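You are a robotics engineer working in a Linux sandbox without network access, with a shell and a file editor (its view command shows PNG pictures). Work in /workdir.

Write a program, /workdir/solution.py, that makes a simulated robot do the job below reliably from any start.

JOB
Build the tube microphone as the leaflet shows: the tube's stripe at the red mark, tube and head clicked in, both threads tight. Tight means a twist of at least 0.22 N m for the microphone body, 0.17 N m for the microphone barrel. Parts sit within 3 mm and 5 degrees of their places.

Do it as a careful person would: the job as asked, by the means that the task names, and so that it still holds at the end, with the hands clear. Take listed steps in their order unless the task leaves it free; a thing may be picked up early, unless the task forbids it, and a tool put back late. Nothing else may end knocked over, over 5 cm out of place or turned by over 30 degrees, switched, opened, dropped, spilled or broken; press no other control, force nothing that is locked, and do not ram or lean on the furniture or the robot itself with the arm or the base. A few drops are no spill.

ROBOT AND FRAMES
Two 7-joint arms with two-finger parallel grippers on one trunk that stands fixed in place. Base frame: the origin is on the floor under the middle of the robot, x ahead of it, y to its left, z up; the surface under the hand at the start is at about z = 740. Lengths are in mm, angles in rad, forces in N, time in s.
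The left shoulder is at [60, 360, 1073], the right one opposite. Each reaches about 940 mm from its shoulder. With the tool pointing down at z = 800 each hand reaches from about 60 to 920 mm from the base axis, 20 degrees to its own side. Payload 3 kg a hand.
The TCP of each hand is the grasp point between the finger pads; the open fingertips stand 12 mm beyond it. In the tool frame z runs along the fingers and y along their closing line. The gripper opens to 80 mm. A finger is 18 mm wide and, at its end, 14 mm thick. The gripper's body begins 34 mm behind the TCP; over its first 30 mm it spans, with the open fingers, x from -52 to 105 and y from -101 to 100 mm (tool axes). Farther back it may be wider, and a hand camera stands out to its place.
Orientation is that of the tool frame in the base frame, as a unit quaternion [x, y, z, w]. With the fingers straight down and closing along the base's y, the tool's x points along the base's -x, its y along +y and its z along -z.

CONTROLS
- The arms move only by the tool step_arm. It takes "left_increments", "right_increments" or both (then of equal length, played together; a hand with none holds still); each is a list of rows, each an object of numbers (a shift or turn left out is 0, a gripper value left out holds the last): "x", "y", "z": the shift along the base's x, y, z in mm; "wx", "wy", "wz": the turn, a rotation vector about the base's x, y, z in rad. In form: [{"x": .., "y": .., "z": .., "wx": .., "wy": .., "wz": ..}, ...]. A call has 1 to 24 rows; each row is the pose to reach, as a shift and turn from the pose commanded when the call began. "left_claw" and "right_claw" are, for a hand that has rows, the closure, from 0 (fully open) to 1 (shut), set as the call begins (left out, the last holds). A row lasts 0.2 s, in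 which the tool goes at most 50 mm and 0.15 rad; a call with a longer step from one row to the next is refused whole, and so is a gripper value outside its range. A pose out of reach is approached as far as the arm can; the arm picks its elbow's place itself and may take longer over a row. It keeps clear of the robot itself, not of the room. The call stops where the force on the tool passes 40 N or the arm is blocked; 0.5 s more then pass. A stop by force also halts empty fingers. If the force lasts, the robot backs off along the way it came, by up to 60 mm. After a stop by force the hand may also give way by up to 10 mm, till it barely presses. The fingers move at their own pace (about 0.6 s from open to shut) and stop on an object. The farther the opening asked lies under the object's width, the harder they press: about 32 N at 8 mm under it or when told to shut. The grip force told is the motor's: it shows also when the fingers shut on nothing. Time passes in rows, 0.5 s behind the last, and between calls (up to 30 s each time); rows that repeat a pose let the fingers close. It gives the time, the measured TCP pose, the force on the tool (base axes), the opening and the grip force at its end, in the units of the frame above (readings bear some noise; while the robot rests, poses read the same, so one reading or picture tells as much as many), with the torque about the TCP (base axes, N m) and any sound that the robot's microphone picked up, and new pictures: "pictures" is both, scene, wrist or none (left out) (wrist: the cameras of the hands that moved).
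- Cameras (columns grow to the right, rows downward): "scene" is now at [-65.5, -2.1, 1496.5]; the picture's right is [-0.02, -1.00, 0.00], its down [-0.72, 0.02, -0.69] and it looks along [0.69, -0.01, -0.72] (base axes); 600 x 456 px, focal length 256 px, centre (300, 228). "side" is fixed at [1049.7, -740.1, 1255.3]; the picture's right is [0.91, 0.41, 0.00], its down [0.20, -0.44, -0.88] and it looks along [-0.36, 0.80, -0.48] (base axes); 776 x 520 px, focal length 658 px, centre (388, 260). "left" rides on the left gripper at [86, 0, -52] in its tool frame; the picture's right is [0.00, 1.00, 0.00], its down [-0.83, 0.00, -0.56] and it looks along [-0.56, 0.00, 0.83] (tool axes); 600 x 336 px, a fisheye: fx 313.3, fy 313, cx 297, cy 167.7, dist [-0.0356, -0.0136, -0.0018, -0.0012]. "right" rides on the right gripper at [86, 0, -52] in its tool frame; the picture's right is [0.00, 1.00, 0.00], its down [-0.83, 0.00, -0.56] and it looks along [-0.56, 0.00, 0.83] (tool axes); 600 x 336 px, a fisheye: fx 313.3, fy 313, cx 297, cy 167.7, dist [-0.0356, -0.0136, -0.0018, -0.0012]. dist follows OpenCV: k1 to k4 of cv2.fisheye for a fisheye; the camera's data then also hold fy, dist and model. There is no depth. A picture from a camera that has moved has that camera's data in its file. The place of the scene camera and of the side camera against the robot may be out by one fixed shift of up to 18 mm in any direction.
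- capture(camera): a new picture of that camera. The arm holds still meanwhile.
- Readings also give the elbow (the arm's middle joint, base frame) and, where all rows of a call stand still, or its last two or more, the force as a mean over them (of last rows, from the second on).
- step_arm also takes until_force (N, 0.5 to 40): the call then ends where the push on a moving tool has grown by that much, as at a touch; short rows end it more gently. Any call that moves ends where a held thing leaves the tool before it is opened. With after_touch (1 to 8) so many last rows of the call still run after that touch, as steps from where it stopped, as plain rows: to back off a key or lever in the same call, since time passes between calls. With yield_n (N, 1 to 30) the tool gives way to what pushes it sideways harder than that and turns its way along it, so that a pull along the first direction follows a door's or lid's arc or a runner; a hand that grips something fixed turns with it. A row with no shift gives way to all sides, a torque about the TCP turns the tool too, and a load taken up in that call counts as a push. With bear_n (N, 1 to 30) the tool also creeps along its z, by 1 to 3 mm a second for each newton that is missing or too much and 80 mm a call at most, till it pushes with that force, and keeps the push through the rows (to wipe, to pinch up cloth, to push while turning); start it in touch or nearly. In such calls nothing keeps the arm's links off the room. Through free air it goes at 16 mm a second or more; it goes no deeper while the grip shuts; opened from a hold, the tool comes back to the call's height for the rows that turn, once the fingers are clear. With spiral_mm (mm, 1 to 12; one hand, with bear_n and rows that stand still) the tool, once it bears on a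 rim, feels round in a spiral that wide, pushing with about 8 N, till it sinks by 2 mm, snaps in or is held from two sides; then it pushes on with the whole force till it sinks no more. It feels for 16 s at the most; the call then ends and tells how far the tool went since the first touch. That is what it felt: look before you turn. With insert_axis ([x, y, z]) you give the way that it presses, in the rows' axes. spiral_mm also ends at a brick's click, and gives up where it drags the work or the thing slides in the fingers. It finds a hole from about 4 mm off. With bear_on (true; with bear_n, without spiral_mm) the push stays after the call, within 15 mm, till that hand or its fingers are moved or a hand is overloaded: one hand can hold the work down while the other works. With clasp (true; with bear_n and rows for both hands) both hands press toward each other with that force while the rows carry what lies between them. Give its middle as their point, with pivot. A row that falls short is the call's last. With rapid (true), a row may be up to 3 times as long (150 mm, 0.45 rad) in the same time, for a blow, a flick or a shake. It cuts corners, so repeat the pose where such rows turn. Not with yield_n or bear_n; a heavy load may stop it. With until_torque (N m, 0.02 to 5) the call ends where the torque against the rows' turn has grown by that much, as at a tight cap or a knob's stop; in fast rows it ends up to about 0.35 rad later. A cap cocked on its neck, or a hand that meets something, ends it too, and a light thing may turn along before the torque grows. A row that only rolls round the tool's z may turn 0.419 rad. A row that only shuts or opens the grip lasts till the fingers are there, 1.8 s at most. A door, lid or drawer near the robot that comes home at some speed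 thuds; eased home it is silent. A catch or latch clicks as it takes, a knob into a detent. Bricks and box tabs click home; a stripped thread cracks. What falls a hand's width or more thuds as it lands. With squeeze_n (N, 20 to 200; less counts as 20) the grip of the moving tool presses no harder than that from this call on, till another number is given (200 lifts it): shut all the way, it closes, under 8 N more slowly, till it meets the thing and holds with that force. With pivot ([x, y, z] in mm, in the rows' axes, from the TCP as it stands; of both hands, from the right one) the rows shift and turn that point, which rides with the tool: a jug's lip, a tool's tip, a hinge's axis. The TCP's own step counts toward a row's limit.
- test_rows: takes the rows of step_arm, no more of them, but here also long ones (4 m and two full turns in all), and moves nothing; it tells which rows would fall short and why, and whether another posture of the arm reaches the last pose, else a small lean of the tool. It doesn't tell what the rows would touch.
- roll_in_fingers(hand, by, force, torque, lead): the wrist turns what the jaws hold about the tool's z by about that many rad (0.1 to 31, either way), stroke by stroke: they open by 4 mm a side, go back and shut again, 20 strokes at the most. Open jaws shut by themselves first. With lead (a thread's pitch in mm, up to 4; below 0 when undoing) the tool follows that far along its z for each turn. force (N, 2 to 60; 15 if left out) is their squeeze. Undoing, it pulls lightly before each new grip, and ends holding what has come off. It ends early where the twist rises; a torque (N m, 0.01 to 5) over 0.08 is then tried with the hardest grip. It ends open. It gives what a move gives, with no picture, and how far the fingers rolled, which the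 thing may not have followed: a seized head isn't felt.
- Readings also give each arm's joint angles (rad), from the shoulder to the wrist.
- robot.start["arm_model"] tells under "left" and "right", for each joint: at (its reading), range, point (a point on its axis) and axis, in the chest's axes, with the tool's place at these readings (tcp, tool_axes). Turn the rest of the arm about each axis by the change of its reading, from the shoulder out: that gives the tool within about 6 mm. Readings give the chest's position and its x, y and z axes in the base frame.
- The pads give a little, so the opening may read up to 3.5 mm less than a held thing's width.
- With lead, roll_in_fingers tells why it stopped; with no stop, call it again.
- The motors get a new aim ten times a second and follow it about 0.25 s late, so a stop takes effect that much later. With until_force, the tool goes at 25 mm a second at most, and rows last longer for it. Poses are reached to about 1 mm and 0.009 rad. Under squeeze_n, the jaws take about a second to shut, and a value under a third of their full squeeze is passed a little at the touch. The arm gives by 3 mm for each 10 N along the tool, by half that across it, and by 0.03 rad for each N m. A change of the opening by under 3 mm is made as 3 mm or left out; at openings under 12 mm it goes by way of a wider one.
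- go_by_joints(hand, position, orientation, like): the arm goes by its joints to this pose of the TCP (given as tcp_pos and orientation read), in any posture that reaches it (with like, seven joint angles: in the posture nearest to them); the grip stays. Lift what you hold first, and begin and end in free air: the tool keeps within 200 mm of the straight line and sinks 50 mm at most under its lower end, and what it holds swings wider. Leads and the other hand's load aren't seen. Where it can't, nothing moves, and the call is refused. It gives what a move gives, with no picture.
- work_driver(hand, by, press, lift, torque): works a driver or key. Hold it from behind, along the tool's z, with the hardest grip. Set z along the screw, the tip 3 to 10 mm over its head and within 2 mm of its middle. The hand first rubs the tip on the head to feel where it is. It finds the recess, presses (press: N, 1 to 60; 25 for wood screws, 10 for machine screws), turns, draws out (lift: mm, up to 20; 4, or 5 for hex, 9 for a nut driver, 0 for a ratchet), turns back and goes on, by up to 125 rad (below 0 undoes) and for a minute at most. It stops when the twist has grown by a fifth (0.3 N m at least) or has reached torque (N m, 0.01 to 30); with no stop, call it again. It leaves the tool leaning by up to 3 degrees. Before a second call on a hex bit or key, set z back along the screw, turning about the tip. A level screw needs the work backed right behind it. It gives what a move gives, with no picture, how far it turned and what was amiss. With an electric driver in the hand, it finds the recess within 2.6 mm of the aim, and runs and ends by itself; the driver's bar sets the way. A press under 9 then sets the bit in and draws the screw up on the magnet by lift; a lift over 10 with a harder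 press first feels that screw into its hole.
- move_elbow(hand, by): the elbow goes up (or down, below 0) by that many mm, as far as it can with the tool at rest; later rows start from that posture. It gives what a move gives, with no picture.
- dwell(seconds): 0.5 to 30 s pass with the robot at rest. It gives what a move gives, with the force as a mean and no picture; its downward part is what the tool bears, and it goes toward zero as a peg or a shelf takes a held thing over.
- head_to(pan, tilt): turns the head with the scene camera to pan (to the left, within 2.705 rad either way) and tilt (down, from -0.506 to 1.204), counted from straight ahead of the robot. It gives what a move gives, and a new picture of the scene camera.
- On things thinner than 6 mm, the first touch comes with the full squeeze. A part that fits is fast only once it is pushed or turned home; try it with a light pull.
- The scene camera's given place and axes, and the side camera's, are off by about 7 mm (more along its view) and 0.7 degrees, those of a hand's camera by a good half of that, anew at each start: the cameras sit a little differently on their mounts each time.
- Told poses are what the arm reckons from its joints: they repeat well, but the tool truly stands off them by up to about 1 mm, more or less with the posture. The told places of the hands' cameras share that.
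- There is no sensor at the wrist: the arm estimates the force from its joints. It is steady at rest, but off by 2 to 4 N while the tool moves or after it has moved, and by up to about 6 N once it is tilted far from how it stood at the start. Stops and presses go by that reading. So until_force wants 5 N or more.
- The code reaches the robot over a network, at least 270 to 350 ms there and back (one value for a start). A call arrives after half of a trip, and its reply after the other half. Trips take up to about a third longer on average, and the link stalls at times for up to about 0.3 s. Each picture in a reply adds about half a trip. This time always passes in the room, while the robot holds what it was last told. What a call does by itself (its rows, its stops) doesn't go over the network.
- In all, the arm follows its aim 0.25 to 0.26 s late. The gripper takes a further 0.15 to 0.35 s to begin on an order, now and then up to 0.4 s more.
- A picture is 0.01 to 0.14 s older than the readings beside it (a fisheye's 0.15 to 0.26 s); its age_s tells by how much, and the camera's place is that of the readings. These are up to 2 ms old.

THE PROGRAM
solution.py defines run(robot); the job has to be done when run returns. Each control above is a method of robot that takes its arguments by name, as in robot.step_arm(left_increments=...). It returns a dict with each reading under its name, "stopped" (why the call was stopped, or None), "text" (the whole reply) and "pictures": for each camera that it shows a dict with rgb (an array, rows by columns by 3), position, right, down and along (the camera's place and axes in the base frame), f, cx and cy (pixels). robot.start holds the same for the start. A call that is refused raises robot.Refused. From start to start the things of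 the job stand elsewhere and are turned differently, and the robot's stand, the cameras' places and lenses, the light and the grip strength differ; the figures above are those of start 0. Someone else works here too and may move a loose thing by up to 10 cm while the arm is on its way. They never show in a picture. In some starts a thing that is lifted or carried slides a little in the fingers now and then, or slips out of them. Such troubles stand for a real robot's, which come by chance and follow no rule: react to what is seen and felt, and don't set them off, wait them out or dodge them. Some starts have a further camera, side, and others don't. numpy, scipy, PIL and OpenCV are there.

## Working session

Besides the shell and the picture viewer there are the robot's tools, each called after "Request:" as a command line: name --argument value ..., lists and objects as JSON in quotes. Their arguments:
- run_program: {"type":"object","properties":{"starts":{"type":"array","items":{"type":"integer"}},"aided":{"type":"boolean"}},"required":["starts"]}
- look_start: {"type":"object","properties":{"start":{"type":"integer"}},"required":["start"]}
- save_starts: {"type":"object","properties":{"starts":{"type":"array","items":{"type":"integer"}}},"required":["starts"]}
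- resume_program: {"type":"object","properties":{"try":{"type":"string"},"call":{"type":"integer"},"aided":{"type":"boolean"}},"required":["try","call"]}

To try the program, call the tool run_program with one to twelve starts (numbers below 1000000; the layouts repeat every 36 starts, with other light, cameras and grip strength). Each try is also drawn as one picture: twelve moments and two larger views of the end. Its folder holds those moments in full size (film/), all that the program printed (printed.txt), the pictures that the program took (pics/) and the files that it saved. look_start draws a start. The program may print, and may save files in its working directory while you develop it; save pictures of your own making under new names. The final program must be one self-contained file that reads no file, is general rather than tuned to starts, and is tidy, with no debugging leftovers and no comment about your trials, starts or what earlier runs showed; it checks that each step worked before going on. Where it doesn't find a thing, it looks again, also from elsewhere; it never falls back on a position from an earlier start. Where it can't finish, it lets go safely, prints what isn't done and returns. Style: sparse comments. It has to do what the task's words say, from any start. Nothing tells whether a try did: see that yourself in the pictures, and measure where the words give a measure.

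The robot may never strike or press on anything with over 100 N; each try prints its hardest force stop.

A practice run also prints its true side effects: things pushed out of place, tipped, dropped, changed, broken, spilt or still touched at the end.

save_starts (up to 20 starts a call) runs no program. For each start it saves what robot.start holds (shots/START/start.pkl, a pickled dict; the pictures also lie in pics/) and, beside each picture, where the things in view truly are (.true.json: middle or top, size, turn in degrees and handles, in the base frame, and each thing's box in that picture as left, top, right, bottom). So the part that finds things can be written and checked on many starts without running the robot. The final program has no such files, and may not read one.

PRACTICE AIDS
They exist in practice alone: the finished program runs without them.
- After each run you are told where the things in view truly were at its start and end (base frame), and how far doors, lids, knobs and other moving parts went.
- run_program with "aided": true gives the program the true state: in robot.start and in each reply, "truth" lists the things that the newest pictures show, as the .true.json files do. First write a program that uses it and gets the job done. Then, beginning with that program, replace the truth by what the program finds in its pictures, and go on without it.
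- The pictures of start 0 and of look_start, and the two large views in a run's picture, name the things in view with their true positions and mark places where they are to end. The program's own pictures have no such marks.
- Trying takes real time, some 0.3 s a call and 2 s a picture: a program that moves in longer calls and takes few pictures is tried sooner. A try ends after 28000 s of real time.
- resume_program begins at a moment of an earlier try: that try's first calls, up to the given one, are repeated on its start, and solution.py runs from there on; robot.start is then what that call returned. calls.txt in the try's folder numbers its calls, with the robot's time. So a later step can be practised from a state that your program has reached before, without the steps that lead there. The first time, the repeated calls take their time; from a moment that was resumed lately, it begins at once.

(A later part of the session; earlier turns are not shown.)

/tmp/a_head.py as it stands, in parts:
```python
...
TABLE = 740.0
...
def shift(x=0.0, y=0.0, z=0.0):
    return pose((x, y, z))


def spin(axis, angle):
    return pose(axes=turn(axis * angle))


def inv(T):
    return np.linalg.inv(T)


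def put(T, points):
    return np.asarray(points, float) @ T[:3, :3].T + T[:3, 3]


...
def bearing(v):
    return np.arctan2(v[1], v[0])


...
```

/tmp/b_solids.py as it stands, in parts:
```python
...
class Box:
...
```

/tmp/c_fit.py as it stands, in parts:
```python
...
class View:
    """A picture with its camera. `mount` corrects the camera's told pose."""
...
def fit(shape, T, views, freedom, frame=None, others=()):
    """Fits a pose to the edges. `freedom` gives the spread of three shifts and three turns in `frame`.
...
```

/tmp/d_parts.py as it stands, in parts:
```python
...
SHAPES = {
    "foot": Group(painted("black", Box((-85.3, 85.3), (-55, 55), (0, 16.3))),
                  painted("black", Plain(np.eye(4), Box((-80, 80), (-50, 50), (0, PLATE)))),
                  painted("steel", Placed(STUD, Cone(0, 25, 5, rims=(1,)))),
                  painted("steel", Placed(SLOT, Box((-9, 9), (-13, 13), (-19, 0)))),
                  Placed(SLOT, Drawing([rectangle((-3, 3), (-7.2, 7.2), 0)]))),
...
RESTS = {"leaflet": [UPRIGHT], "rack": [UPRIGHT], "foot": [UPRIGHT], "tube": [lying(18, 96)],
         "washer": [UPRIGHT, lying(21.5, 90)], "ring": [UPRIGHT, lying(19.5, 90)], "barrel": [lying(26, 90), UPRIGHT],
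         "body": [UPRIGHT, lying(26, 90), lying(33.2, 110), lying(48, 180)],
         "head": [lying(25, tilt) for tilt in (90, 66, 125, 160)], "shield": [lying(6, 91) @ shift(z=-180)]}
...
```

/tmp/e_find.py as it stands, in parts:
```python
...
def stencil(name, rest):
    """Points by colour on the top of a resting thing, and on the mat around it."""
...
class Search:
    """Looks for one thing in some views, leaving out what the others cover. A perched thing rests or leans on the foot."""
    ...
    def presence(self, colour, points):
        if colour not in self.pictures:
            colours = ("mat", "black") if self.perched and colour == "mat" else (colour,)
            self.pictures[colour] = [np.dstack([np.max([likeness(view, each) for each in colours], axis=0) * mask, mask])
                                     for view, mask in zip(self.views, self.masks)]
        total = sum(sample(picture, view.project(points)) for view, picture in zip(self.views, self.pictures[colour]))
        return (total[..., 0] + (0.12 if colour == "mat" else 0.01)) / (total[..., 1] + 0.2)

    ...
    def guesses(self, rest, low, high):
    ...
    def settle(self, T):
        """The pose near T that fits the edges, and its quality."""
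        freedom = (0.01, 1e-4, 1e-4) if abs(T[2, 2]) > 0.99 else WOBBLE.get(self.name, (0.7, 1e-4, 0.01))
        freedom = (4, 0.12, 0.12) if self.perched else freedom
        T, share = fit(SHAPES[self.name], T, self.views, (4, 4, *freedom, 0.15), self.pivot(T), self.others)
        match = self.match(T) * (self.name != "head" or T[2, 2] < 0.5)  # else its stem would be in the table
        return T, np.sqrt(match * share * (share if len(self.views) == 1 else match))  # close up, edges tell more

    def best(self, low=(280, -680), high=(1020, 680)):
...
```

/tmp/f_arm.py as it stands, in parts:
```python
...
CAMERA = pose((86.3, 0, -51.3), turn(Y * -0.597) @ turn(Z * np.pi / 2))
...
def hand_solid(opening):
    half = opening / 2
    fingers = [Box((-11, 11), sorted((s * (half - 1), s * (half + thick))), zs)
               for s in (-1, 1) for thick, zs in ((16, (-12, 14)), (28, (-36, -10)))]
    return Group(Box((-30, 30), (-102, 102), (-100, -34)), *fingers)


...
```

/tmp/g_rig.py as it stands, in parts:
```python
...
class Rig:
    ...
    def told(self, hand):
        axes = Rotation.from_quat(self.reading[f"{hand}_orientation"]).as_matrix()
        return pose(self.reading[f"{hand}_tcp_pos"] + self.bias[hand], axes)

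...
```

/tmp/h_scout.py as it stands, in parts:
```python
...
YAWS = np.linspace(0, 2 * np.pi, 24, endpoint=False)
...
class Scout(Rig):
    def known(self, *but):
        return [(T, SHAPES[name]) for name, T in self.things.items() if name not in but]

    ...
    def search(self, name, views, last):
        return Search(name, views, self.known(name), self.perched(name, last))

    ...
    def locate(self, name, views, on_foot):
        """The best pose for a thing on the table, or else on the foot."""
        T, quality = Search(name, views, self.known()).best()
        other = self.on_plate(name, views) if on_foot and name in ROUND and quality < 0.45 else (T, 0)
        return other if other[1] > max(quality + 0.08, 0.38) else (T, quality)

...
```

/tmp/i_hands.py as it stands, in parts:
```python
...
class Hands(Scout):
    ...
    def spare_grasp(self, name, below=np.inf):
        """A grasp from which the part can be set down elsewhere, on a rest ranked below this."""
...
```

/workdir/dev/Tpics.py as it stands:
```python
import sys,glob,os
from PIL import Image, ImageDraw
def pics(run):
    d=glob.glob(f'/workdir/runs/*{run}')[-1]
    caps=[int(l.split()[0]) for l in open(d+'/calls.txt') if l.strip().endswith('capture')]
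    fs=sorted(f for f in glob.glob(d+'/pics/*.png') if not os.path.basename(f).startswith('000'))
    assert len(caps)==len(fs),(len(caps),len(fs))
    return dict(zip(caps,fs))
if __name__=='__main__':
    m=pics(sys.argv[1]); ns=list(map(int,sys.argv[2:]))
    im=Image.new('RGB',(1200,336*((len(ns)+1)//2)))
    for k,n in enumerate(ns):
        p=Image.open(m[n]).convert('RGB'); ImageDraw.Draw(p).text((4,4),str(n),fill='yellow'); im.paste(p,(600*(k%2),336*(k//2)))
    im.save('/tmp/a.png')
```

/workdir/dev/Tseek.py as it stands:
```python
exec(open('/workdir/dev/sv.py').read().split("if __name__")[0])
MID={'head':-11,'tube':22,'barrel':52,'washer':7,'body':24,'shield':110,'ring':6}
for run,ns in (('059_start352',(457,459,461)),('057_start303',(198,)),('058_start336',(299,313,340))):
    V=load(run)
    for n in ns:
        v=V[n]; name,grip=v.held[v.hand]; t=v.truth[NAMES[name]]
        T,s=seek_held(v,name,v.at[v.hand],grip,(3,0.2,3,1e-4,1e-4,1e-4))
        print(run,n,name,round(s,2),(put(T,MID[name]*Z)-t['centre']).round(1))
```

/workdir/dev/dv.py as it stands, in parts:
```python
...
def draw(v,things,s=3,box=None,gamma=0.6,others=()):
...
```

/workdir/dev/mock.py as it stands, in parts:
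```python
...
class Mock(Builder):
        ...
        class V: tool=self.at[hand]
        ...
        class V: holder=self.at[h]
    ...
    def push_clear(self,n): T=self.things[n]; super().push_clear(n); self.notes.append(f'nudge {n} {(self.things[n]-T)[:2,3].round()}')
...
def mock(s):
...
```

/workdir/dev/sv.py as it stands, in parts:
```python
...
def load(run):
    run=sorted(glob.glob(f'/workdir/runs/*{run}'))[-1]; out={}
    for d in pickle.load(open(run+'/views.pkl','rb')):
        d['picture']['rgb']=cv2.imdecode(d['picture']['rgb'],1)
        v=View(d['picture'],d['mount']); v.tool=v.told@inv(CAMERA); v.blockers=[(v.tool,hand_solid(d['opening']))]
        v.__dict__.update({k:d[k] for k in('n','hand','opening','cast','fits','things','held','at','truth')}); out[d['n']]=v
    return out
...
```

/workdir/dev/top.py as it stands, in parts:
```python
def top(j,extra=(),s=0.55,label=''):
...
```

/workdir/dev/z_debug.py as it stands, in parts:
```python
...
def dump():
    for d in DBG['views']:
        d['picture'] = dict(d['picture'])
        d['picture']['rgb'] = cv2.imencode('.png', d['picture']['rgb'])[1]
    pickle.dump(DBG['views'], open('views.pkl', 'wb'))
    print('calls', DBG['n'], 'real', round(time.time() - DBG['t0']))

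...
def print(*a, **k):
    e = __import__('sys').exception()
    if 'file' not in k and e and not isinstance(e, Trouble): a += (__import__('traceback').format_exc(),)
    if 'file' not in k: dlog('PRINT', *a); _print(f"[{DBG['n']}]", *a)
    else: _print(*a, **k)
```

```bash
cd /workdir/dev; cat > T391.py <<'E'
import sys; ARGS=sys.argv[1:]; sys.argv=sys.argv[:1]
exec(open('/workdir/dev/mock.py').read().split("if __name__=='__main__':\n  for s in map")[0])
from Tpics import pics
st=pickle.load(open('/workdir/runs/070_start391/cp_58_body.pkl','rb'))
j=mock(31); j.things=dict(st['things']); j.built=st['built']; j.fences=[Box(*e) for e in st['fence_ends']]
m=pics('069_start391'); V=[]
for n in (78,82,85,88,96,98,101,104):
    d=json.load(open(m[n][:-4]+'.json')); d['rgb']=cv2.imread(m[n])[...,::-1].copy()
    hand='left' if 'left' in m[n] else 'right'
    d={**d,**{k:np.array(d[k]) for k in ('position','right','down','along') if k in d}}
    if n==78: print({k:v for k,v in d.items() if k!='rgb'})
    v=View(d,st['mounts'][hand]); v.tool=v.told@inv(CAMERA); v.hand=hand; v.opening=80; v.cast=st['casts'][hand]; v.blockers=[(v.tool,hand_solid(80))]; V.append(v)
j.things.pop('body')
T,q=j.locate('body',V,True); print(T[:3,3],np.degrees(bearing(T[:,2])),np.degrees(np.arccos(T[2,2])),q)
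j.things['body']=T
print('tube',j.things['tube'][:3,3],np.degrees(bearing(j.things['tube'][:,2])))
T2,q2=j.search('tube',V,j.things['tube']).settle(j.things['tube']); print('tube now',T2[:3,3],np.degrees(bearing(T2[:,2])),q2)
j.things['tube']=T2
pickle.dump(j.things,open('/tmp/t391.pkl','wb'))
cv2.imwrite('/tmp/a.png',top(j,(),0.9))
for c in (1,.5,0):
    j.caution=c; print(c,j.spare_grasp('body'))
try: j.push_clear('body')
except Trouble as e: print(e)
E
python3 T391.py
```

```text
{'position': array([ 430. ,  339.3, 1160.3]), 'right': array([ 0.01,  1.  , -0.04]), 'down': array([ 0.98, -0.  ,  0.21]), 'along': array([ 0.21, -0.05, -0.98]), 'f': 313.3, 'cx': 297.0, 'cy': 167.7, 'fy': 313.0, 'dist': [-0.0356, -0.0136, -0.0018, -0.0012], 'model': 'fisheye', 'age_s': 0.178}
[343.26 233.61 788.  ] 175.59788913151993 179.99999743867906 0.2625494412159783
tube [580.1  203.49 757.43] -0.14904555750981313
tube now [579.72 203.37 757.4 ] -0.7973780232778752 0.38317754480719457
1 None
0.5 None
0 None
no hand can take the body
```

```bash
cd /workdir/dev; cat e_find.py; cat c_fit.py
```

```text
# ---------------------------------------------------------------- finding things by their colours

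# Middle and spread of brightness, redness and blueness, as logarithms against the lit mat.
COLOURS = {
    "mat": ((-0.2, 0.0, 0.02), (0.6, 0.07, 0.08)),
    "black": ((-0.7, 0.22, 0.06), (0.45, 0.08, 0.09)),
    "steel": ((-0.1, 0.2, 0.14), (0.75, 0.11, 0.12)),
    "white": ((0.35, 0.24, 0.2), (0.45, 0.09, 0.13)),
    "brass": ((-0.2, 0.33, -0.25), (0.6, 0.14, 0.2)),
    "brown": ((-0.5, 0.47, -0.02), (0.5, 0.15, 0.1)),
    "red": ((-0.4, 1.0, -0.02), (0.7, 0.33, 0.2)),
    "wood": ((0.1, 0.38, -0.07), (0.45, 0.09, 0.09)),
}
TONES = np.array([[1 / 3, 1, 0.073], [1 / 3, -1, -0.927], [1 / 3, 0, 1.073]], np.float32)
CELL = 4.0


def mat_colour(views):
    logs = np.concatenate([view.logs.reshape(-1, 3) for view in views])
    green = logs @ (-1, 2, -1)
    return np.median(logs[green > np.percentile(green, 70)], axis=0)


def likeness(view, colour):
    middle, spread = np.array(COLOURS[colour], np.float32)
    misfit = ((((view.logs - view.cast) @ TONES - middle) / spread) ** 2).sum(-1)
    return 1 / (1 + (misfit / 2.2) ** 2)


def light_at(view, place):
    """The mat's colour in the light around this place."""
    tones = (sample(view.logs, view.project(circle(45, TABLE, 2)[0] + (*place[:2], 0))) - view.cast) @ TONES
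    green = np.linalg.norm(tones[:, 1:], axis=1) < 0.12
    return view.cast + (min(np.median(tones[green, 0]) + 0.2, 0) if green.sum() > 10 else 0)


def uncovered(view, things):
    """A picture that is 1 where neither the things nor the hand are seen."""
    mask = view.within(np.indices(view.size).T).astype(np.float32).copy()
    for T, shape in [*things, *view.blockers]:
        for solid in shape.solids:
            points = put(inv(view.T) @ T, solid.outline(put(inv(T), view.eye), 6)[0])
            points = points[points[:, 2] > 5]
            if len(points) > 2:
                cv2.fillConvexPoly(mask, cv2.convexHull(view.pixels(points).round().astype(np.int32)), 0)
    return mask


def stencil(name, rest):
    """Points by colour on the top of a resting thing, and on the mat around it."""
    step = EXTENT[name] / 22
    span = np.arange(-26, 27) * step
    ys = span[span < -20] if name == "leaflet" else span  # the leaflet hides what is behind it
    grid = np.stack(np.meshgrid(span, ys, np.arange(rest[2, 3] + EXTENT[name], 0, -step / 2), indexing="ij"), -1)
    distances = np.array([solid.distance(put(inv(rest), grid)) for solid in SHAPES[name].solids])
    inside = distances.min(0) < step / 4
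    covered = inside.any(2).astype(np.uint8)
    i, j = np.nonzero(covered)
    k = inside.argmax(2)[i, j]
    colours = np.array([getattr(solid, "colour", "") for solid in SHAPES[name].solids])[distances[:, i, j, k].argmin(0)]
    marks = {colour: grid[i, j, k][colours == colour] for colour in sorted(set(colours) - {""})}
    away = cv2.distanceTransform(1 - covered, cv2.DIST_L2, 5) * step
    marks["mat"] = grid[:, :, -1][abs(away - 6 - step) <= step / 2]
    random = np.random.default_rng(0)
    return {colour: random.permutation(points)[:40] for colour, points in marks.items()}


class Search:
    """Looks for one thing in some views, leaving out what the others cover. A perched thing rests or leans on the foot."""

    def __init__(self, name, views, others, perched=False):
        self.name, self.views, self.others, self.perched = name, views, others, perched
        covers = [(T, FITTINGS if perched and shape is SHAPES["foot"] else shape) for T, shape in others]
        self.masks, self.pictures = [uncovered(view, covers) for view in views], {}

    def presence(self, colour, points):
        if colour not in self.pictures:
            colours = ("mat", "black") if self.perched and colour == "mat" else (colour,)
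            self.pictures[colour] = [np.dstack([np.max([likeness(view, each) for each in colours], axis=0) * mask, mask])
                                     for view, mask in zip(self.views, self.masks)]
        total = sum(sample(picture, view.project(points)) for view, picture in zip(self.views, self.pictures[colour]))
        return (total[..., 0] + (0.12 if colour == "mat" else 0.01)) / (total[..., 1] + 0.2)

    def match(self, T):
        """How well the colours agree with the thing resting at this pose."""
        base = shift(*T[:2, 3], TABLE)
        marks = {colour: put(base, points) for colour, points in stencil(self.name, inv(base) @ T).items()}
        if len(self.views) == 1:
            marks = {colour: points[seen(points + 2 * Z, self.views[0].eye, [(T, SHAPES[self.name])])]
                     for colour, points in marks.items()}
        shares = [self.presence(colour, points).mean() for colour, points in marks.items() if len(points)]
        return np.prod(shares) ** (1 / len(shares))

    def guesses(self, rest, low, high):
        margin = int(1.25 * EXTENT[self.name] / CELL) + 1
        xs, ys = (np.arange(a - margin * CELL, b + margin * CELL, CELL) for a, b in zip(low, high))
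        ground = np.stack(np.meshgrid(xs, ys, [TABLE], indexing="ij"), -1)[:, :, 0]
        nx, ny, storey = len(xs) - 2 * margin, len(ys) - 2 * margin, max(6, EXTENT[self.name] / 14)
        headings = np.linspace(0, 2 * np.pi, 1 if self.name in ROUND and abs(rest[2, 2]) > 0.99 else 48, endpoint=False)
        marks, scores = stencil(self.name, rest), np.ones((len(headings), nx, ny), np.float32)
        for colour, points in marks.items():
            levels = np.round(points[:, 2] / storey)
            layers = {level: self.presence(colour, ground + level * storey * Z) for level in set(levels)}
            for score, heading in zip(scores, headings):
                cells = np.round(put(spin(Z, heading), points)[:, :2] / CELL).astype(int).clip(-margin, margin) + margin
                score *= sum(layers[level][i:i + nx, j:j + ny] for (i, j), level in zip(cells, levels)) / len(points)
        for _ in range(4):
            k, i, j = np.unravel_index(scores.argmax(), scores.shape)
            place = shift(xs[i + margin], ys[j + margin], TABLE)
            yield scores[k, i, j] ** (1 / len(marks)), place @ spin(Z, headings[k]) @ rest
            scores[abs(wrap(headings - headings[k])) < 0.7, max(i - 7, 0):i + 8, max(j - 7, 0):j + 8] = 0

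    def pivot(self, T):
        return pose(put(T, MIDDLE.get(self.name, 0) * Z), turn(Z * bearing(T[:, 2])))

    def swung(self, T, count):
        swings = np.linspace(0, 2 * np.pi, count if abs(T[2, 2]) < 0.99 else 1, endpoint=False)
        return [self.pivot(T) @ spin(Z, swing) @ inv(self.pivot(T)) @ T for swing in swings]

    def settle(self, T):
        """The pose near T that fits the edges, and its quality."""
        freedom = (0.01, 1e-4, 1e-4) if abs(T[2, 2]) > 0.99 else WOBBLE.get(self.name, (0.7, 1e-4, 0.01))
        freedom = (4, 0.12, 0.12) if self.perched else freedom
        T, share = fit(SHAPES[self.name], T, self.views, (4, 4, *freedom, 0.15), self.pivot(T), self.others)
        match = self.match(T) * (self.name != "head" or T[2, 2] < 0.5)  # else its stem would be in the table
        return T, np.sqrt(match * share * (share if len(self.views) == 1 else match))  # close up, edges tell more

    def best(self, low=(280, -680), high=(1020, 680)):
        rests = [moved(rest, rise * Z) for rest in RESTS[self.name] for rise in ((9, PLATE) if self.perched else (0,))]
        guesses = sorted((guess for rest in rests for guess in self.guesses(rest, low, high)), key=lambda guess: -guess[0])
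        results = [self.settle(T) for score, T in guesses[:6] if score > 0.75 * guesses[0][0]]
        for count in (12, 2):
            results += [self.settle(T) for T in self.swung(max(results, key=second)[0], count)]
        T, quality = max(results, key=second)
        if self.name == "foot":  # only the edges of its small fittings tell one end from the other
            T = max(T @ ENDS, key=lambda T: fit(FITTINGS, T, self.views, (1, 1, 0.01, 1e-4, 1e-4, 0.01), others=self.others)[1])
        if self.name == "shield":  # the hoop tells nothing of which way the stem lies
            stems = [fit(STEM, T, self.views, (3, 3, 3, 1e-4, 0.07, 0.12), self.pivot(T), self.others) for T in self.swung(T, 24)]
            return self.settle(max(stems, key=second)[0])
        return T, quality


# ---------------------------------------------------------------- the cameras' mounts

def pads(opening):
    corners = np.array([(9, 2, 9), (9, 9.4, 9.1), (9, 9.5, -5.2), (-9, 8.9, -5.7), (-9, 0.5, -5.7), (-9, 0.5, 0.8)])
    corners[:, 1] += opening / 2
    return Group(Drawing([corners, corners * (1, -1, 1)]))


def rough_mount(views):
    """The shift of a hand's camera that lays the outline of the dark finger pads on the pictures."""
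    points, tangents = pads(views[0].opening).outline(None, 1.5)
    shifts = np.stack(np.meshgrid(*[np.arange(-15, 15.1, 0.75)] * 3), -1).reshape(-1, 1, 3)
    ahead, along = (views[0].pixels(put(inv(CAMERA), p)) for p in (points, points + 0.1 * tangents))
    inward = unit(along - ahead) @ [[0, 1], [-1, 0]] * np.sign(points[:, 1:2])
    uv = views[0].pixels(put(inv(CAMERA), points) - shifts)
    grey = np.mean([view.logs.mean(-1) for view in views], axis=0)
    steps = sample(grey, uv - 2 * inward) - sample(grey, uv + 2 * inward)
    return pose(shifts[np.clip(steps, -0.3, 0.6).mean(1).argmax(), 0])


def find_mount(views, things=()):
    """Sets the mount of a hand's camera from its open pads, and from upright things given as (pose, shape)."""
    bare = [View(view.picture, rough_mount(views) if not things else view.mount) for view in views[:2]]
    sightings = [[pads(view.opening), view.tool, [0.01] * 3 + [1e-4] * 3, [same]] for view, same in zip(views, bare)]
    sightings += [[shape, T, (5, 5, 0.01, 1e-4, 1e-4, 0.1), views] for T, shape in things]
    mount = calibrate(sightings, (5, 4, 3, 2, 2))
    for view in views:
        view.mount = mount
    return mount

# ---------------------------------------------------------------- pictures

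class View:
    """A picture with its camera. `mount` corrects the camera's told pose."""

    def __init__(self, picture, mount=np.eye(4)):
        self.picture, self.mount = picture, mount
        u, _, vt = np.linalg.svd(np.c_[picture["right"], picture["down"], picture["along"]])
        self.told = pose(picture["position"], u @ vt)
        self.size = picture["rgb"].shape[1::-1]
        self.logs = cv2.GaussianBlur(np.log(picture["rgb"].astype(np.float32) + 12), (0, 0), 0.7)
        self.blockers = []

    @property
    def T(self):
        return self.told @ self.mount

    @property
    def eye(self):
        return self.T[:3, 3]

    @cached_property
    def edges(self):
        """Strength of the edges across eight directions."""
        du, dv = (cv2.Sobel(cv2.GaussianBlur(self.logs, (0, 0), 0.7), -1, *order) / 8 for order in ((1, 0), (0, 1)))
        across = [contrast(du * np.float32(np.cos(a)) + dv * np.float32(np.sin(a))) for a in np.arange(8) * np.pi / 8]
        return np.array([cv2.GaussianBlur(np.sqrt(np.clip(c, 0.01, 0.12)), (0, 0), 0.9) for c in across])

    def pixels(self, c):
        p = self.picture
        r = np.hypot(c[..., 0], c[..., 1]) + 1e-9
        a = np.minimum(np.arctan2(r, c[..., 2]), 1.4)
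        k = p.get("dist", ())
        scale = (np.tan(a) if p.get("model") != "fisheye" else
                 a * (1 + a ** 2 * np.polyval(k[::-1], a ** 2))) / r
        return np.stack([p["f"] * scale * c[..., 0] + p["cx"],
                         p.get("fy", p["f"]) * scale * c[..., 1] + p["cy"]], -1)

    def project(self, points):
        return self.pixels(put(inv(self.T), points))

    def within(self, uv, margin=3):
        centre = np.array(self.size) / 2
        return (abs(uv - centre) < centre - margin).all(-1) & (np.linalg.norm(uv - centre, axis=-1) < 310 - margin)


def sample(image, uv):
    shape = uv.shape[:-1]
    flat = uv.reshape(-1, 2).astype(np.float32)
    grid = np.resize(flat, (len(flat) // 1024 + 1, 1024, 2))
    values = cv2.remap(image, grid, None, cv2.INTER_LINEAR)
    return values.reshape(grid.size // 2, -1)[:len(flat)].reshape(shape + image.shape[2:])


def contrast(change):
    """Strength of a step in log colour, with hue weighted over brightness."""
    grey = change.mean(-1, keepdims=True)
    return np.sqrt(grey[..., 0] ** 2 + 3 * ((change - grey) ** 2).sum(-1))


def visible_outline(view, shape, T, others=()):
    """Points of the shape's outline in its own frame, and their normals in the picture."""
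    step = max(1.2, 3.5 * gap(view.T, T) / view.picture["f"])
    points, tangents = shape.outline(put(inv(T), view.eye), step)
    world = put(T, points)
    uv = view.project(world)
    along = view.project(put(T, points + 0.1 * tangents)) - uv
    keep = view.within(uv, 6)
    keep[keep] = seen(world[keep], view.eye, [(T, shape), *others, *view.blockers])
    return points[keep], unit(along[keep] + 1e-12) @ [[0, 1], [-1, 0]]


def nearest_edges(view, uv, normals, reach):
    """Pixels of the best edge along each normal, with weights."""
    offsets = np.arange(-reach - 1, reach + 1.01, 0.5)
    across = uv[:, None] + normals[:, None] * offsets[:, None]
    sideways = (normals @ [[0, -1], [1, 0]])[:, None]
    profile = sum(sample(view.logs, across + k * sideways) for k in (-1.5, 0, 1.5)) / 3
    strength = contrast(profile[:, 2:] - profile[:, :-2])
    left, mid, right = strength[:, :-2], strength[:, 1:-1], strength[:, 2:]
    offsets = offsets[2:-2]
    merit = np.sqrt(mid) * (mid >= left) * (mid > right) * np.exp(-(offsets / reach) ** 2)
    pick = np.arange(len(uv)), merit.argmax(1)
    bend = np.minimum(left[pick] + right[pick] - 2 * mid[pick], -1e-6)
    offset = offsets[pick[1]] + np.clip((left[pick] - right[pick]) / bend / 4, -0.25, 0.25)
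    weight = np.clip((mid[pick] - 0.02) / 0.06, 0, 1) * (merit[pick] > 0)
    return uv + normals * offset[:, None], weight


def nudge(d):
    return pose(d[:3], turn(d[3:]))


def edge_terms(view, shape, T, frame, reach, others):
    """Edge misfits, their weights, and their slopes by a nudge of the thing (in `frame`) and of the camera."""
    points, normals = visible_outline(view, shape, T, others)
    if len(points) == 0:
        return np.zeros(0), np.zeros(0), np.zeros((0, 6)), np.zeros((0, 6))
    world = put(T, points)
    c = put(inv(view.T), world)
    uv = view.pixels(c)
    found, weight = nearest_edges(view, uv, normals, reach)
    misfit = ((found - uv) * normals).sum(1)
    slope = np.stack([((view.pixels(c + 0.01 * e) - uv) * normals).sum(1) / 0.01 for e in (X, Y, Z)], 1)
    local = slope @ view.T[:3, :3].T @ frame[:3, :3]
    weight = weight / (1 + (misfit / (0.3 * reach)) ** 2) ** 2
    return misfit, weight, np.c_[local, np.cross(put(inv(frame), world), local)], -np.c_[slope, np.cross(c, slope)]


def lock_on(shape, T, views, spread, frame, others):
    """Of many nudges, drawn ever nearer to the best so far, the one that lays the outline most on edges."""
    outlines = []
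    for view in views:
        points, normals = visible_outline(view, shape, T, others)
        uv = view.project(put(T, points))
        slopes = np.stack([view.project(put(frame @ nudge(0.01 * step) @ inv(frame) @ T, points)) - uv
                           for step in np.diag(spread)]) / 0.01
        outlines.append((view, uv, slopes, np.round(bearing(normals.T) * 8 / np.pi).astype(int) % 8))
    count = max(sum(len(uv) for _, uv, *_ in outlines), 1)
    random, best = np.random.default_rng(0), np.zeros((1, 6))
    for scale, keep in ((0.9, 30), (0.3, 12), (0.15, 5), (0.07, 2), (0.03, 1)):
        nudges = np.vstack([best, random.choice(best, 700) + random.normal(0, scale, (700, 6))])
        scores = -0.001 * (nudges ** 2).sum(1)
        for view, uv, slopes, directions in outlines:
            u, v = np.clip(uv + np.tensordot(nudges, slopes, 1) + 0.5, 0, np.subtract(view.size, 1)).astype(int).T
            scores += view.edges[directions[:, None], v, u].sum(0) / count
        best = nudges[np.argsort(-scores)[:keep]]
    return best[0]


def fit(shape, T, views, freedom, frame=None, others=()):
    """Fits a pose to the edges. `freedom` gives the spread of three shifts and three turns in `frame`.

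    Returns the pose and the share of the outline that lies on edges.
    """
    spread, frame = np.array(freedom, float), shift(*T[:3, 3]) if frame is None else frame
    local, total = inv(frame) @ T, lock_on(shape, T, views, spread, frame, others)
    frame = frame @ nudge(total * spread)
    for reach in (4, 3, 2, 2):
        misfit, weight, slopes, _ = join(edge_terms(v, shape, frame @ local, frame, reach, others) for v in views)
        if len(misfit) < 12:
            return T, 0.0
        J = slopes * spread
        trust = weight / (0.7 * reach) ** 2
        d = np.linalg.solve(J.T * trust @ J + np.eye(6), J.T @ (trust * misfit) - total)
        total, frame = total + d, frame @ nudge(d * spread)
    return frame @ local, np.mean((abs(misfit) < 1) * (weight > 0.1))


def calibrate(sightings, reaches=(8, 8, 6, 4, 3, 2, 2, 2)):
    """Fits one camera's mount together with things given as [shape, pose, freedom, views]."""
    views = [v for *_, group in sightings for v in group]
    spread = np.concatenate([[4, 4, 4, 0.008, 0.008, 0.008]] + [s[2] for s in sightings])
    total = np.zeros(len(spread))
    for reach in reaches:
        H, g = np.eye(len(spread)), -total
        for k, (shape, T, _, group) in enumerate(sightings):
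            misfit, weight, own, camera = join(edge_terms(v, shape, T, shift(*T[:3, 3]), reach, ()) for v in group)
            J = np.zeros((len(misfit), len(spread)))
            J[:, :6], J[:, 6 * k + 6:6 * k + 12] = camera, own
            J *= spread
            trust = weight / (0.7 * reach) ** 2
            H, g = H + J.T * trust @ J, g + J.T @ (trust * misfit)
        d = np.linalg.solve(H, g)
        total = total + d
        steps = (d * spread).reshape(-1, 6)
        mount = views[0].mount @ nudge(steps[0])
        for view in views:
            view.mount = mount
        for sighting, step in zip(sightings, steps[1:]):
            frame = shift(*sighting[1][:3, 3])
            sighting[1] = frame @ nudge(step) @ inv(frame) @ sighting[1]
    return mount
```

```bash
cd /workdir/dev; cat > T391.py <<'E'
import sys; ARGS=sys.argv[1:]; sys.argv=sys.argv[:1]
exec(open('/workdir/dev/mock.py').read().split("if __name__=='__main__':\n  for s in map")[0])
from Tpics import pics
st=pickle.load(open('/workdir/runs/070_start391/cp_58_body.pkl','rb'))
j=mock(31); j.things=dict(st['things']); j.built=st['built']; j.fences=[Box(*e) for e in st['fence_ends']]
m=pics('069_start391'); V=[]
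for n in [k for k in m if 70<k<135]:
    d=json.load(open(m[n][:-4]+'.json')); d['rgb']=cv2.imread(m[n])[...,::-1].copy()
    hand='left' if 'left' in m[n] else 'right'
    d={**d,**{k:np.array(d[k]) for k in ('position','right','down','along') if k in d}}
    d['position']=d['position']-st['ahead'][hand]*d['along']
    v=View(d,st['mounts'][hand]); v.tool=v.told@inv(CAMERA); v.hand=hand; v.opening=80; v.cast=st['casts'][hand]; v.blockers=[(v.tool,hand_solid(80))]; V.append(v)
j.things.pop('body')
show=lambda T,q:print(T[:3,3],round(np.degrees(bearing(T[:,2]))),round(np.degrees(np.arccos(T[2,2]))),round(q,3))
if __name__=='__main__':
  print(len(V),st['ahead'])
  for W in (V[:8],V):
    S=Search('body',W,j.known()); show(*S.best())
    c=[S.settle(shift(667,188,TABLE)@spin(Z,a)@r@shift(z=-24)) for a in YAWS for r in RESTS['body'][1:3]]
    for T,q in sorted(c,key=second)[-3:]: show(T,q)
  cv2.imwrite('/tmp/a.png',np.vstack([np.hstack([draw(v,[(T,SHAPES['body'])],2,130) for v in V[k:k+4]]) for k in (0,4,8,12)]))
E
python3 T391.py
```

```text
16 {'left': np.float64(-0.0), 'right': np.float64(0.0)}
[343.26 233.61 788.  ] 176 180 0.263
[678.59 170.31 768.39] 121 96 0.255
[678.07 170.15 768.24] 117 96 0.256
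[678.86 171.91 768.64] 128 96 0.257
[343.   233.41 788.  ] 119 180 0.256
[678.86 171.83 768.86] 128 96 0.273
[677.98 168.48 777.38] 123 110 0.274
[678.49 170.59 769.07] 122 97 0.28
```

View /tmp/a.png

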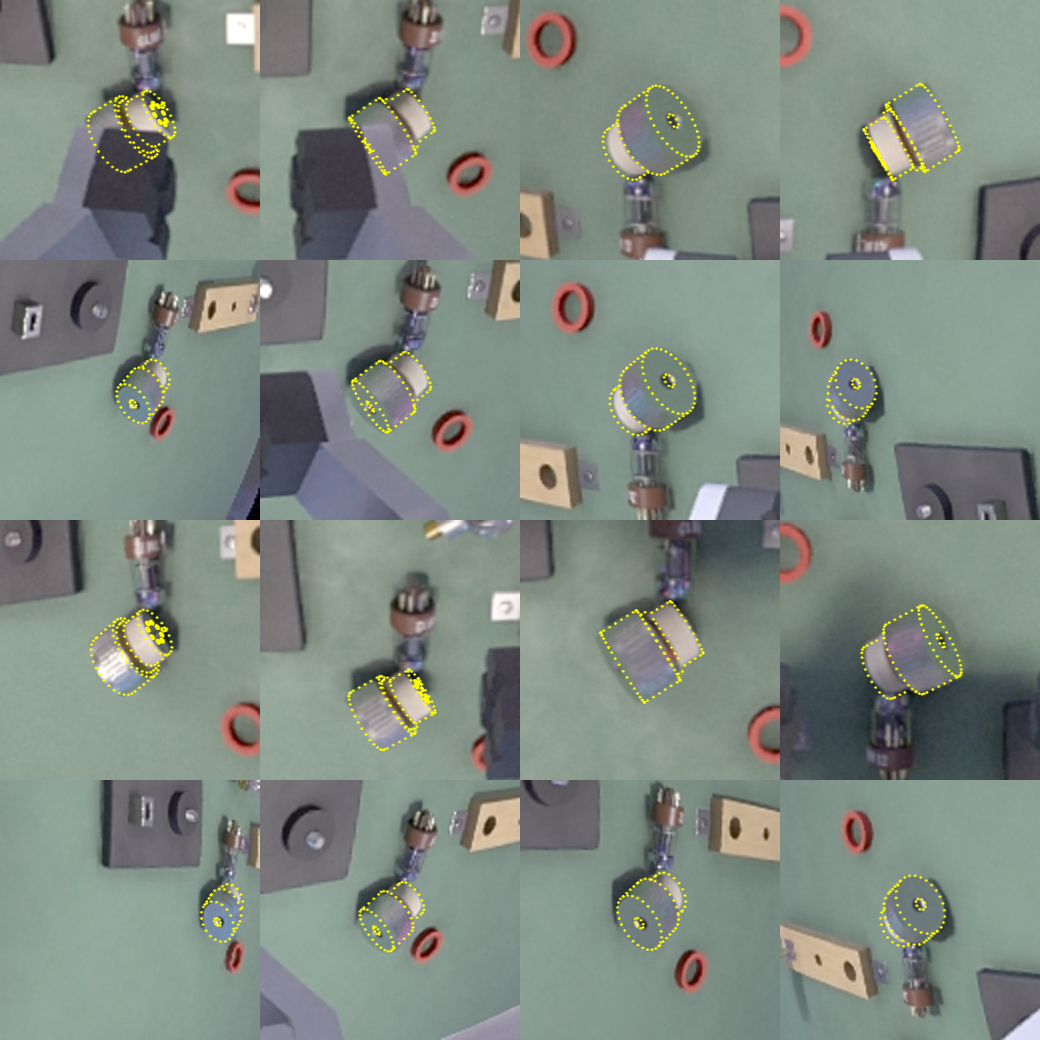

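```bash
cd /workdir/dev; cat > T391b.py <<'E'
exec(open('/workdir/dev/T391.py').read().split("if __name__=='__main__':\n  print")[0])
def parts(S,T):
    base = shift(*T[:2, 3], TABLE)
    marks = {colour: put(base, points) for colour, points in stencil(S.name, inv(base) @ T).items()}
    return {c:(len(p),round(float(S.presence(c,p).mean()),2)) for c,p in marks.items() if len(p)}, round(fit(SHAPES[S.name],T,S.views,(1,1,1,.01,.01,.01),None,S.others)[1],2)
S=Search('body',V[:8],j.known())
F,q=S.best(); T,q2=S.settle(shift(678,170,TABLE)@spin(Z,d2r(121))@RESTS['body'][1])
for X_,qq in((F,q),(T,q2)): show(X_,qq); print(parts(S,X_))
for r in RESTS['body']:
    for s,G in S.guesses(r,(280,-680),(1020,680)): show(G,s)
print(j.things['leaflet'][:3,3],np.degrees(bearing(j.things['leaflet'][:,0])))
cv2.imwrite('/tmp/a.png',np.vstack([np.hstack([draw(v,[(F,SHAPES['body']),(j.things['leaflet'],SHAPES['leaflet'])],1,None) for v in V[k:k+2]]) for k in (0,2,4,6)]))
E
python3 T391b.py; ls Tfind.py Tsurvey.py Tseek.py; cat Tsurvey.py; cat Tfind.py
```

```text
[343.26 233.61 788.  ] 176 180 0.263
({np.str_('white'): (40, 0.63), 'mat': (40, 0.49)}, np.float64(0.2))
[678.52 170.37 768.91] 121 96 0.256
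({np.str_('brass'): (37, 0.24), np.str_('white'): (40, 0.4), 'mat': (40, 0.58)}, np.float64(0.45))
[ 372. -172.  740.] 0 0 0.413
[ 340. -172.  740.] 0 0 0.401
[ 404. -172.  740.] 0 0 0.4
[ 304. -168.  740.] 0 0 0.383
[ 328. -220.  766.] 82 90 0.46
[ 436. -140.  766.] -120 90 0.455
[ 404. -136.  766.] -98 90 0.438
[ 424. -160.  766.] 180 90 0.437
[ 364.  -172.   773.2] 22 110 0.418
[ 376.  -180.   773.2] 68 110 0.407
[ 332.  -176.   773.2] 45 110 0.395
[ 304.  -176.   773.2] 90 110 0.394
[ 328. -172.  788.] 0 180 0.631
[ 360. -172.  788.] 0 180 0.627
[ 392. -172.  788.] 0 180 0.591
[340. 236. 788.] 0 180 0.583
[366.16  36.09 740.  ] 92.60755403828843
Tfind.py
Tseek.py
Tsurvey.py
exec(open('/workdir/dev/Tcolour.py').read().split("\nif __name__=='__main__':\n  for run")[0])
runs=[r for r in sets() if r[:3] in sys.argv[2:]]
for run in runs[int(sys.argv[1])::2]:
    s=int(run.split('start')[1]); W=world(s%36); V=survey(run); J=Hands(W.robot); out=[]; Q={}
    calls=[V,[]]; J.overview=lambda st:calls.pop(0)
    note=J.note
    def nt(name,T,q,d): Q.setdefault(name,[]).append(q); return note(name,T,q,d)
    J.note=nt
    J.find(("leaflet","rack","shield","foot",*LOOSE))
    for n in("leaflet","rack","shield","foot",*LOOSE):
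        if n not in J.things: out.append(f'!!no {n} {np.round(Q[n],2)}'); continue
        if n not in W.things: continue
        A,B=J.things[n],W.things[n]; m=MIDDLE.get(n,0)*Z; d=np.linalg.norm(put(A,m)-put(B,m))
        a=np.degrees(between(A[:3,0],B[:3,0]) if n in('foot','leaflet','rack') else between(A[:3,2],B[:3,2]))
        if n=='rack': a=min(a,180-a)
        out.append(f"{'!!' if d>9 or a>12 else ''}{n[:3]} {Q[n][-1]:.2f}"+(f' {d:.0f}/{a:.0f}' if d>5 or a>5 else ''))
    print(s,' | '.join(out),flush=True)
exec(open('/workdir/dev/sv.py').read().split("if __name__")[0])
class R: Refused=Exception
class S(Scout):
    def overview(self,st):
        self.k+=1
        return list(self.V) if self.k==1 else []
    def note(self,name,T,q,d):
        if self.k==1: self.log.append(f'{name[:4]} {q:.2f}')
        return super().note(name,T,q,d)
for s in map(int,sys.argv[1:]):
    r=R(); r.start=start(s%36); j=S(r); j.k=0; j.log=[]
    if s>100: V=[v for v in load(f'020_start{s}').values()][:8]; V={h:[v for v in V if v.hand==h] for h in HANDS}
    else: V=survey_views(s)
    for h in HANDS:
        c=mat_colour(V[h]); find_mount(V[h])
        for v in V[h]: v.cast=c
    j.V=V['left']+V['right']
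    j.find(("leaflet", "rack", "shield", "foot", *LOOSE))
    ab=[fit(SHAPES['shield'],j.things['rack']@shift(x,0,2),j.V,STANDING)[1] for x in (0,62)]
    print(s,len(j.V),' '.join(j.log),'absent',np.round(ab,2),flush=True)
```

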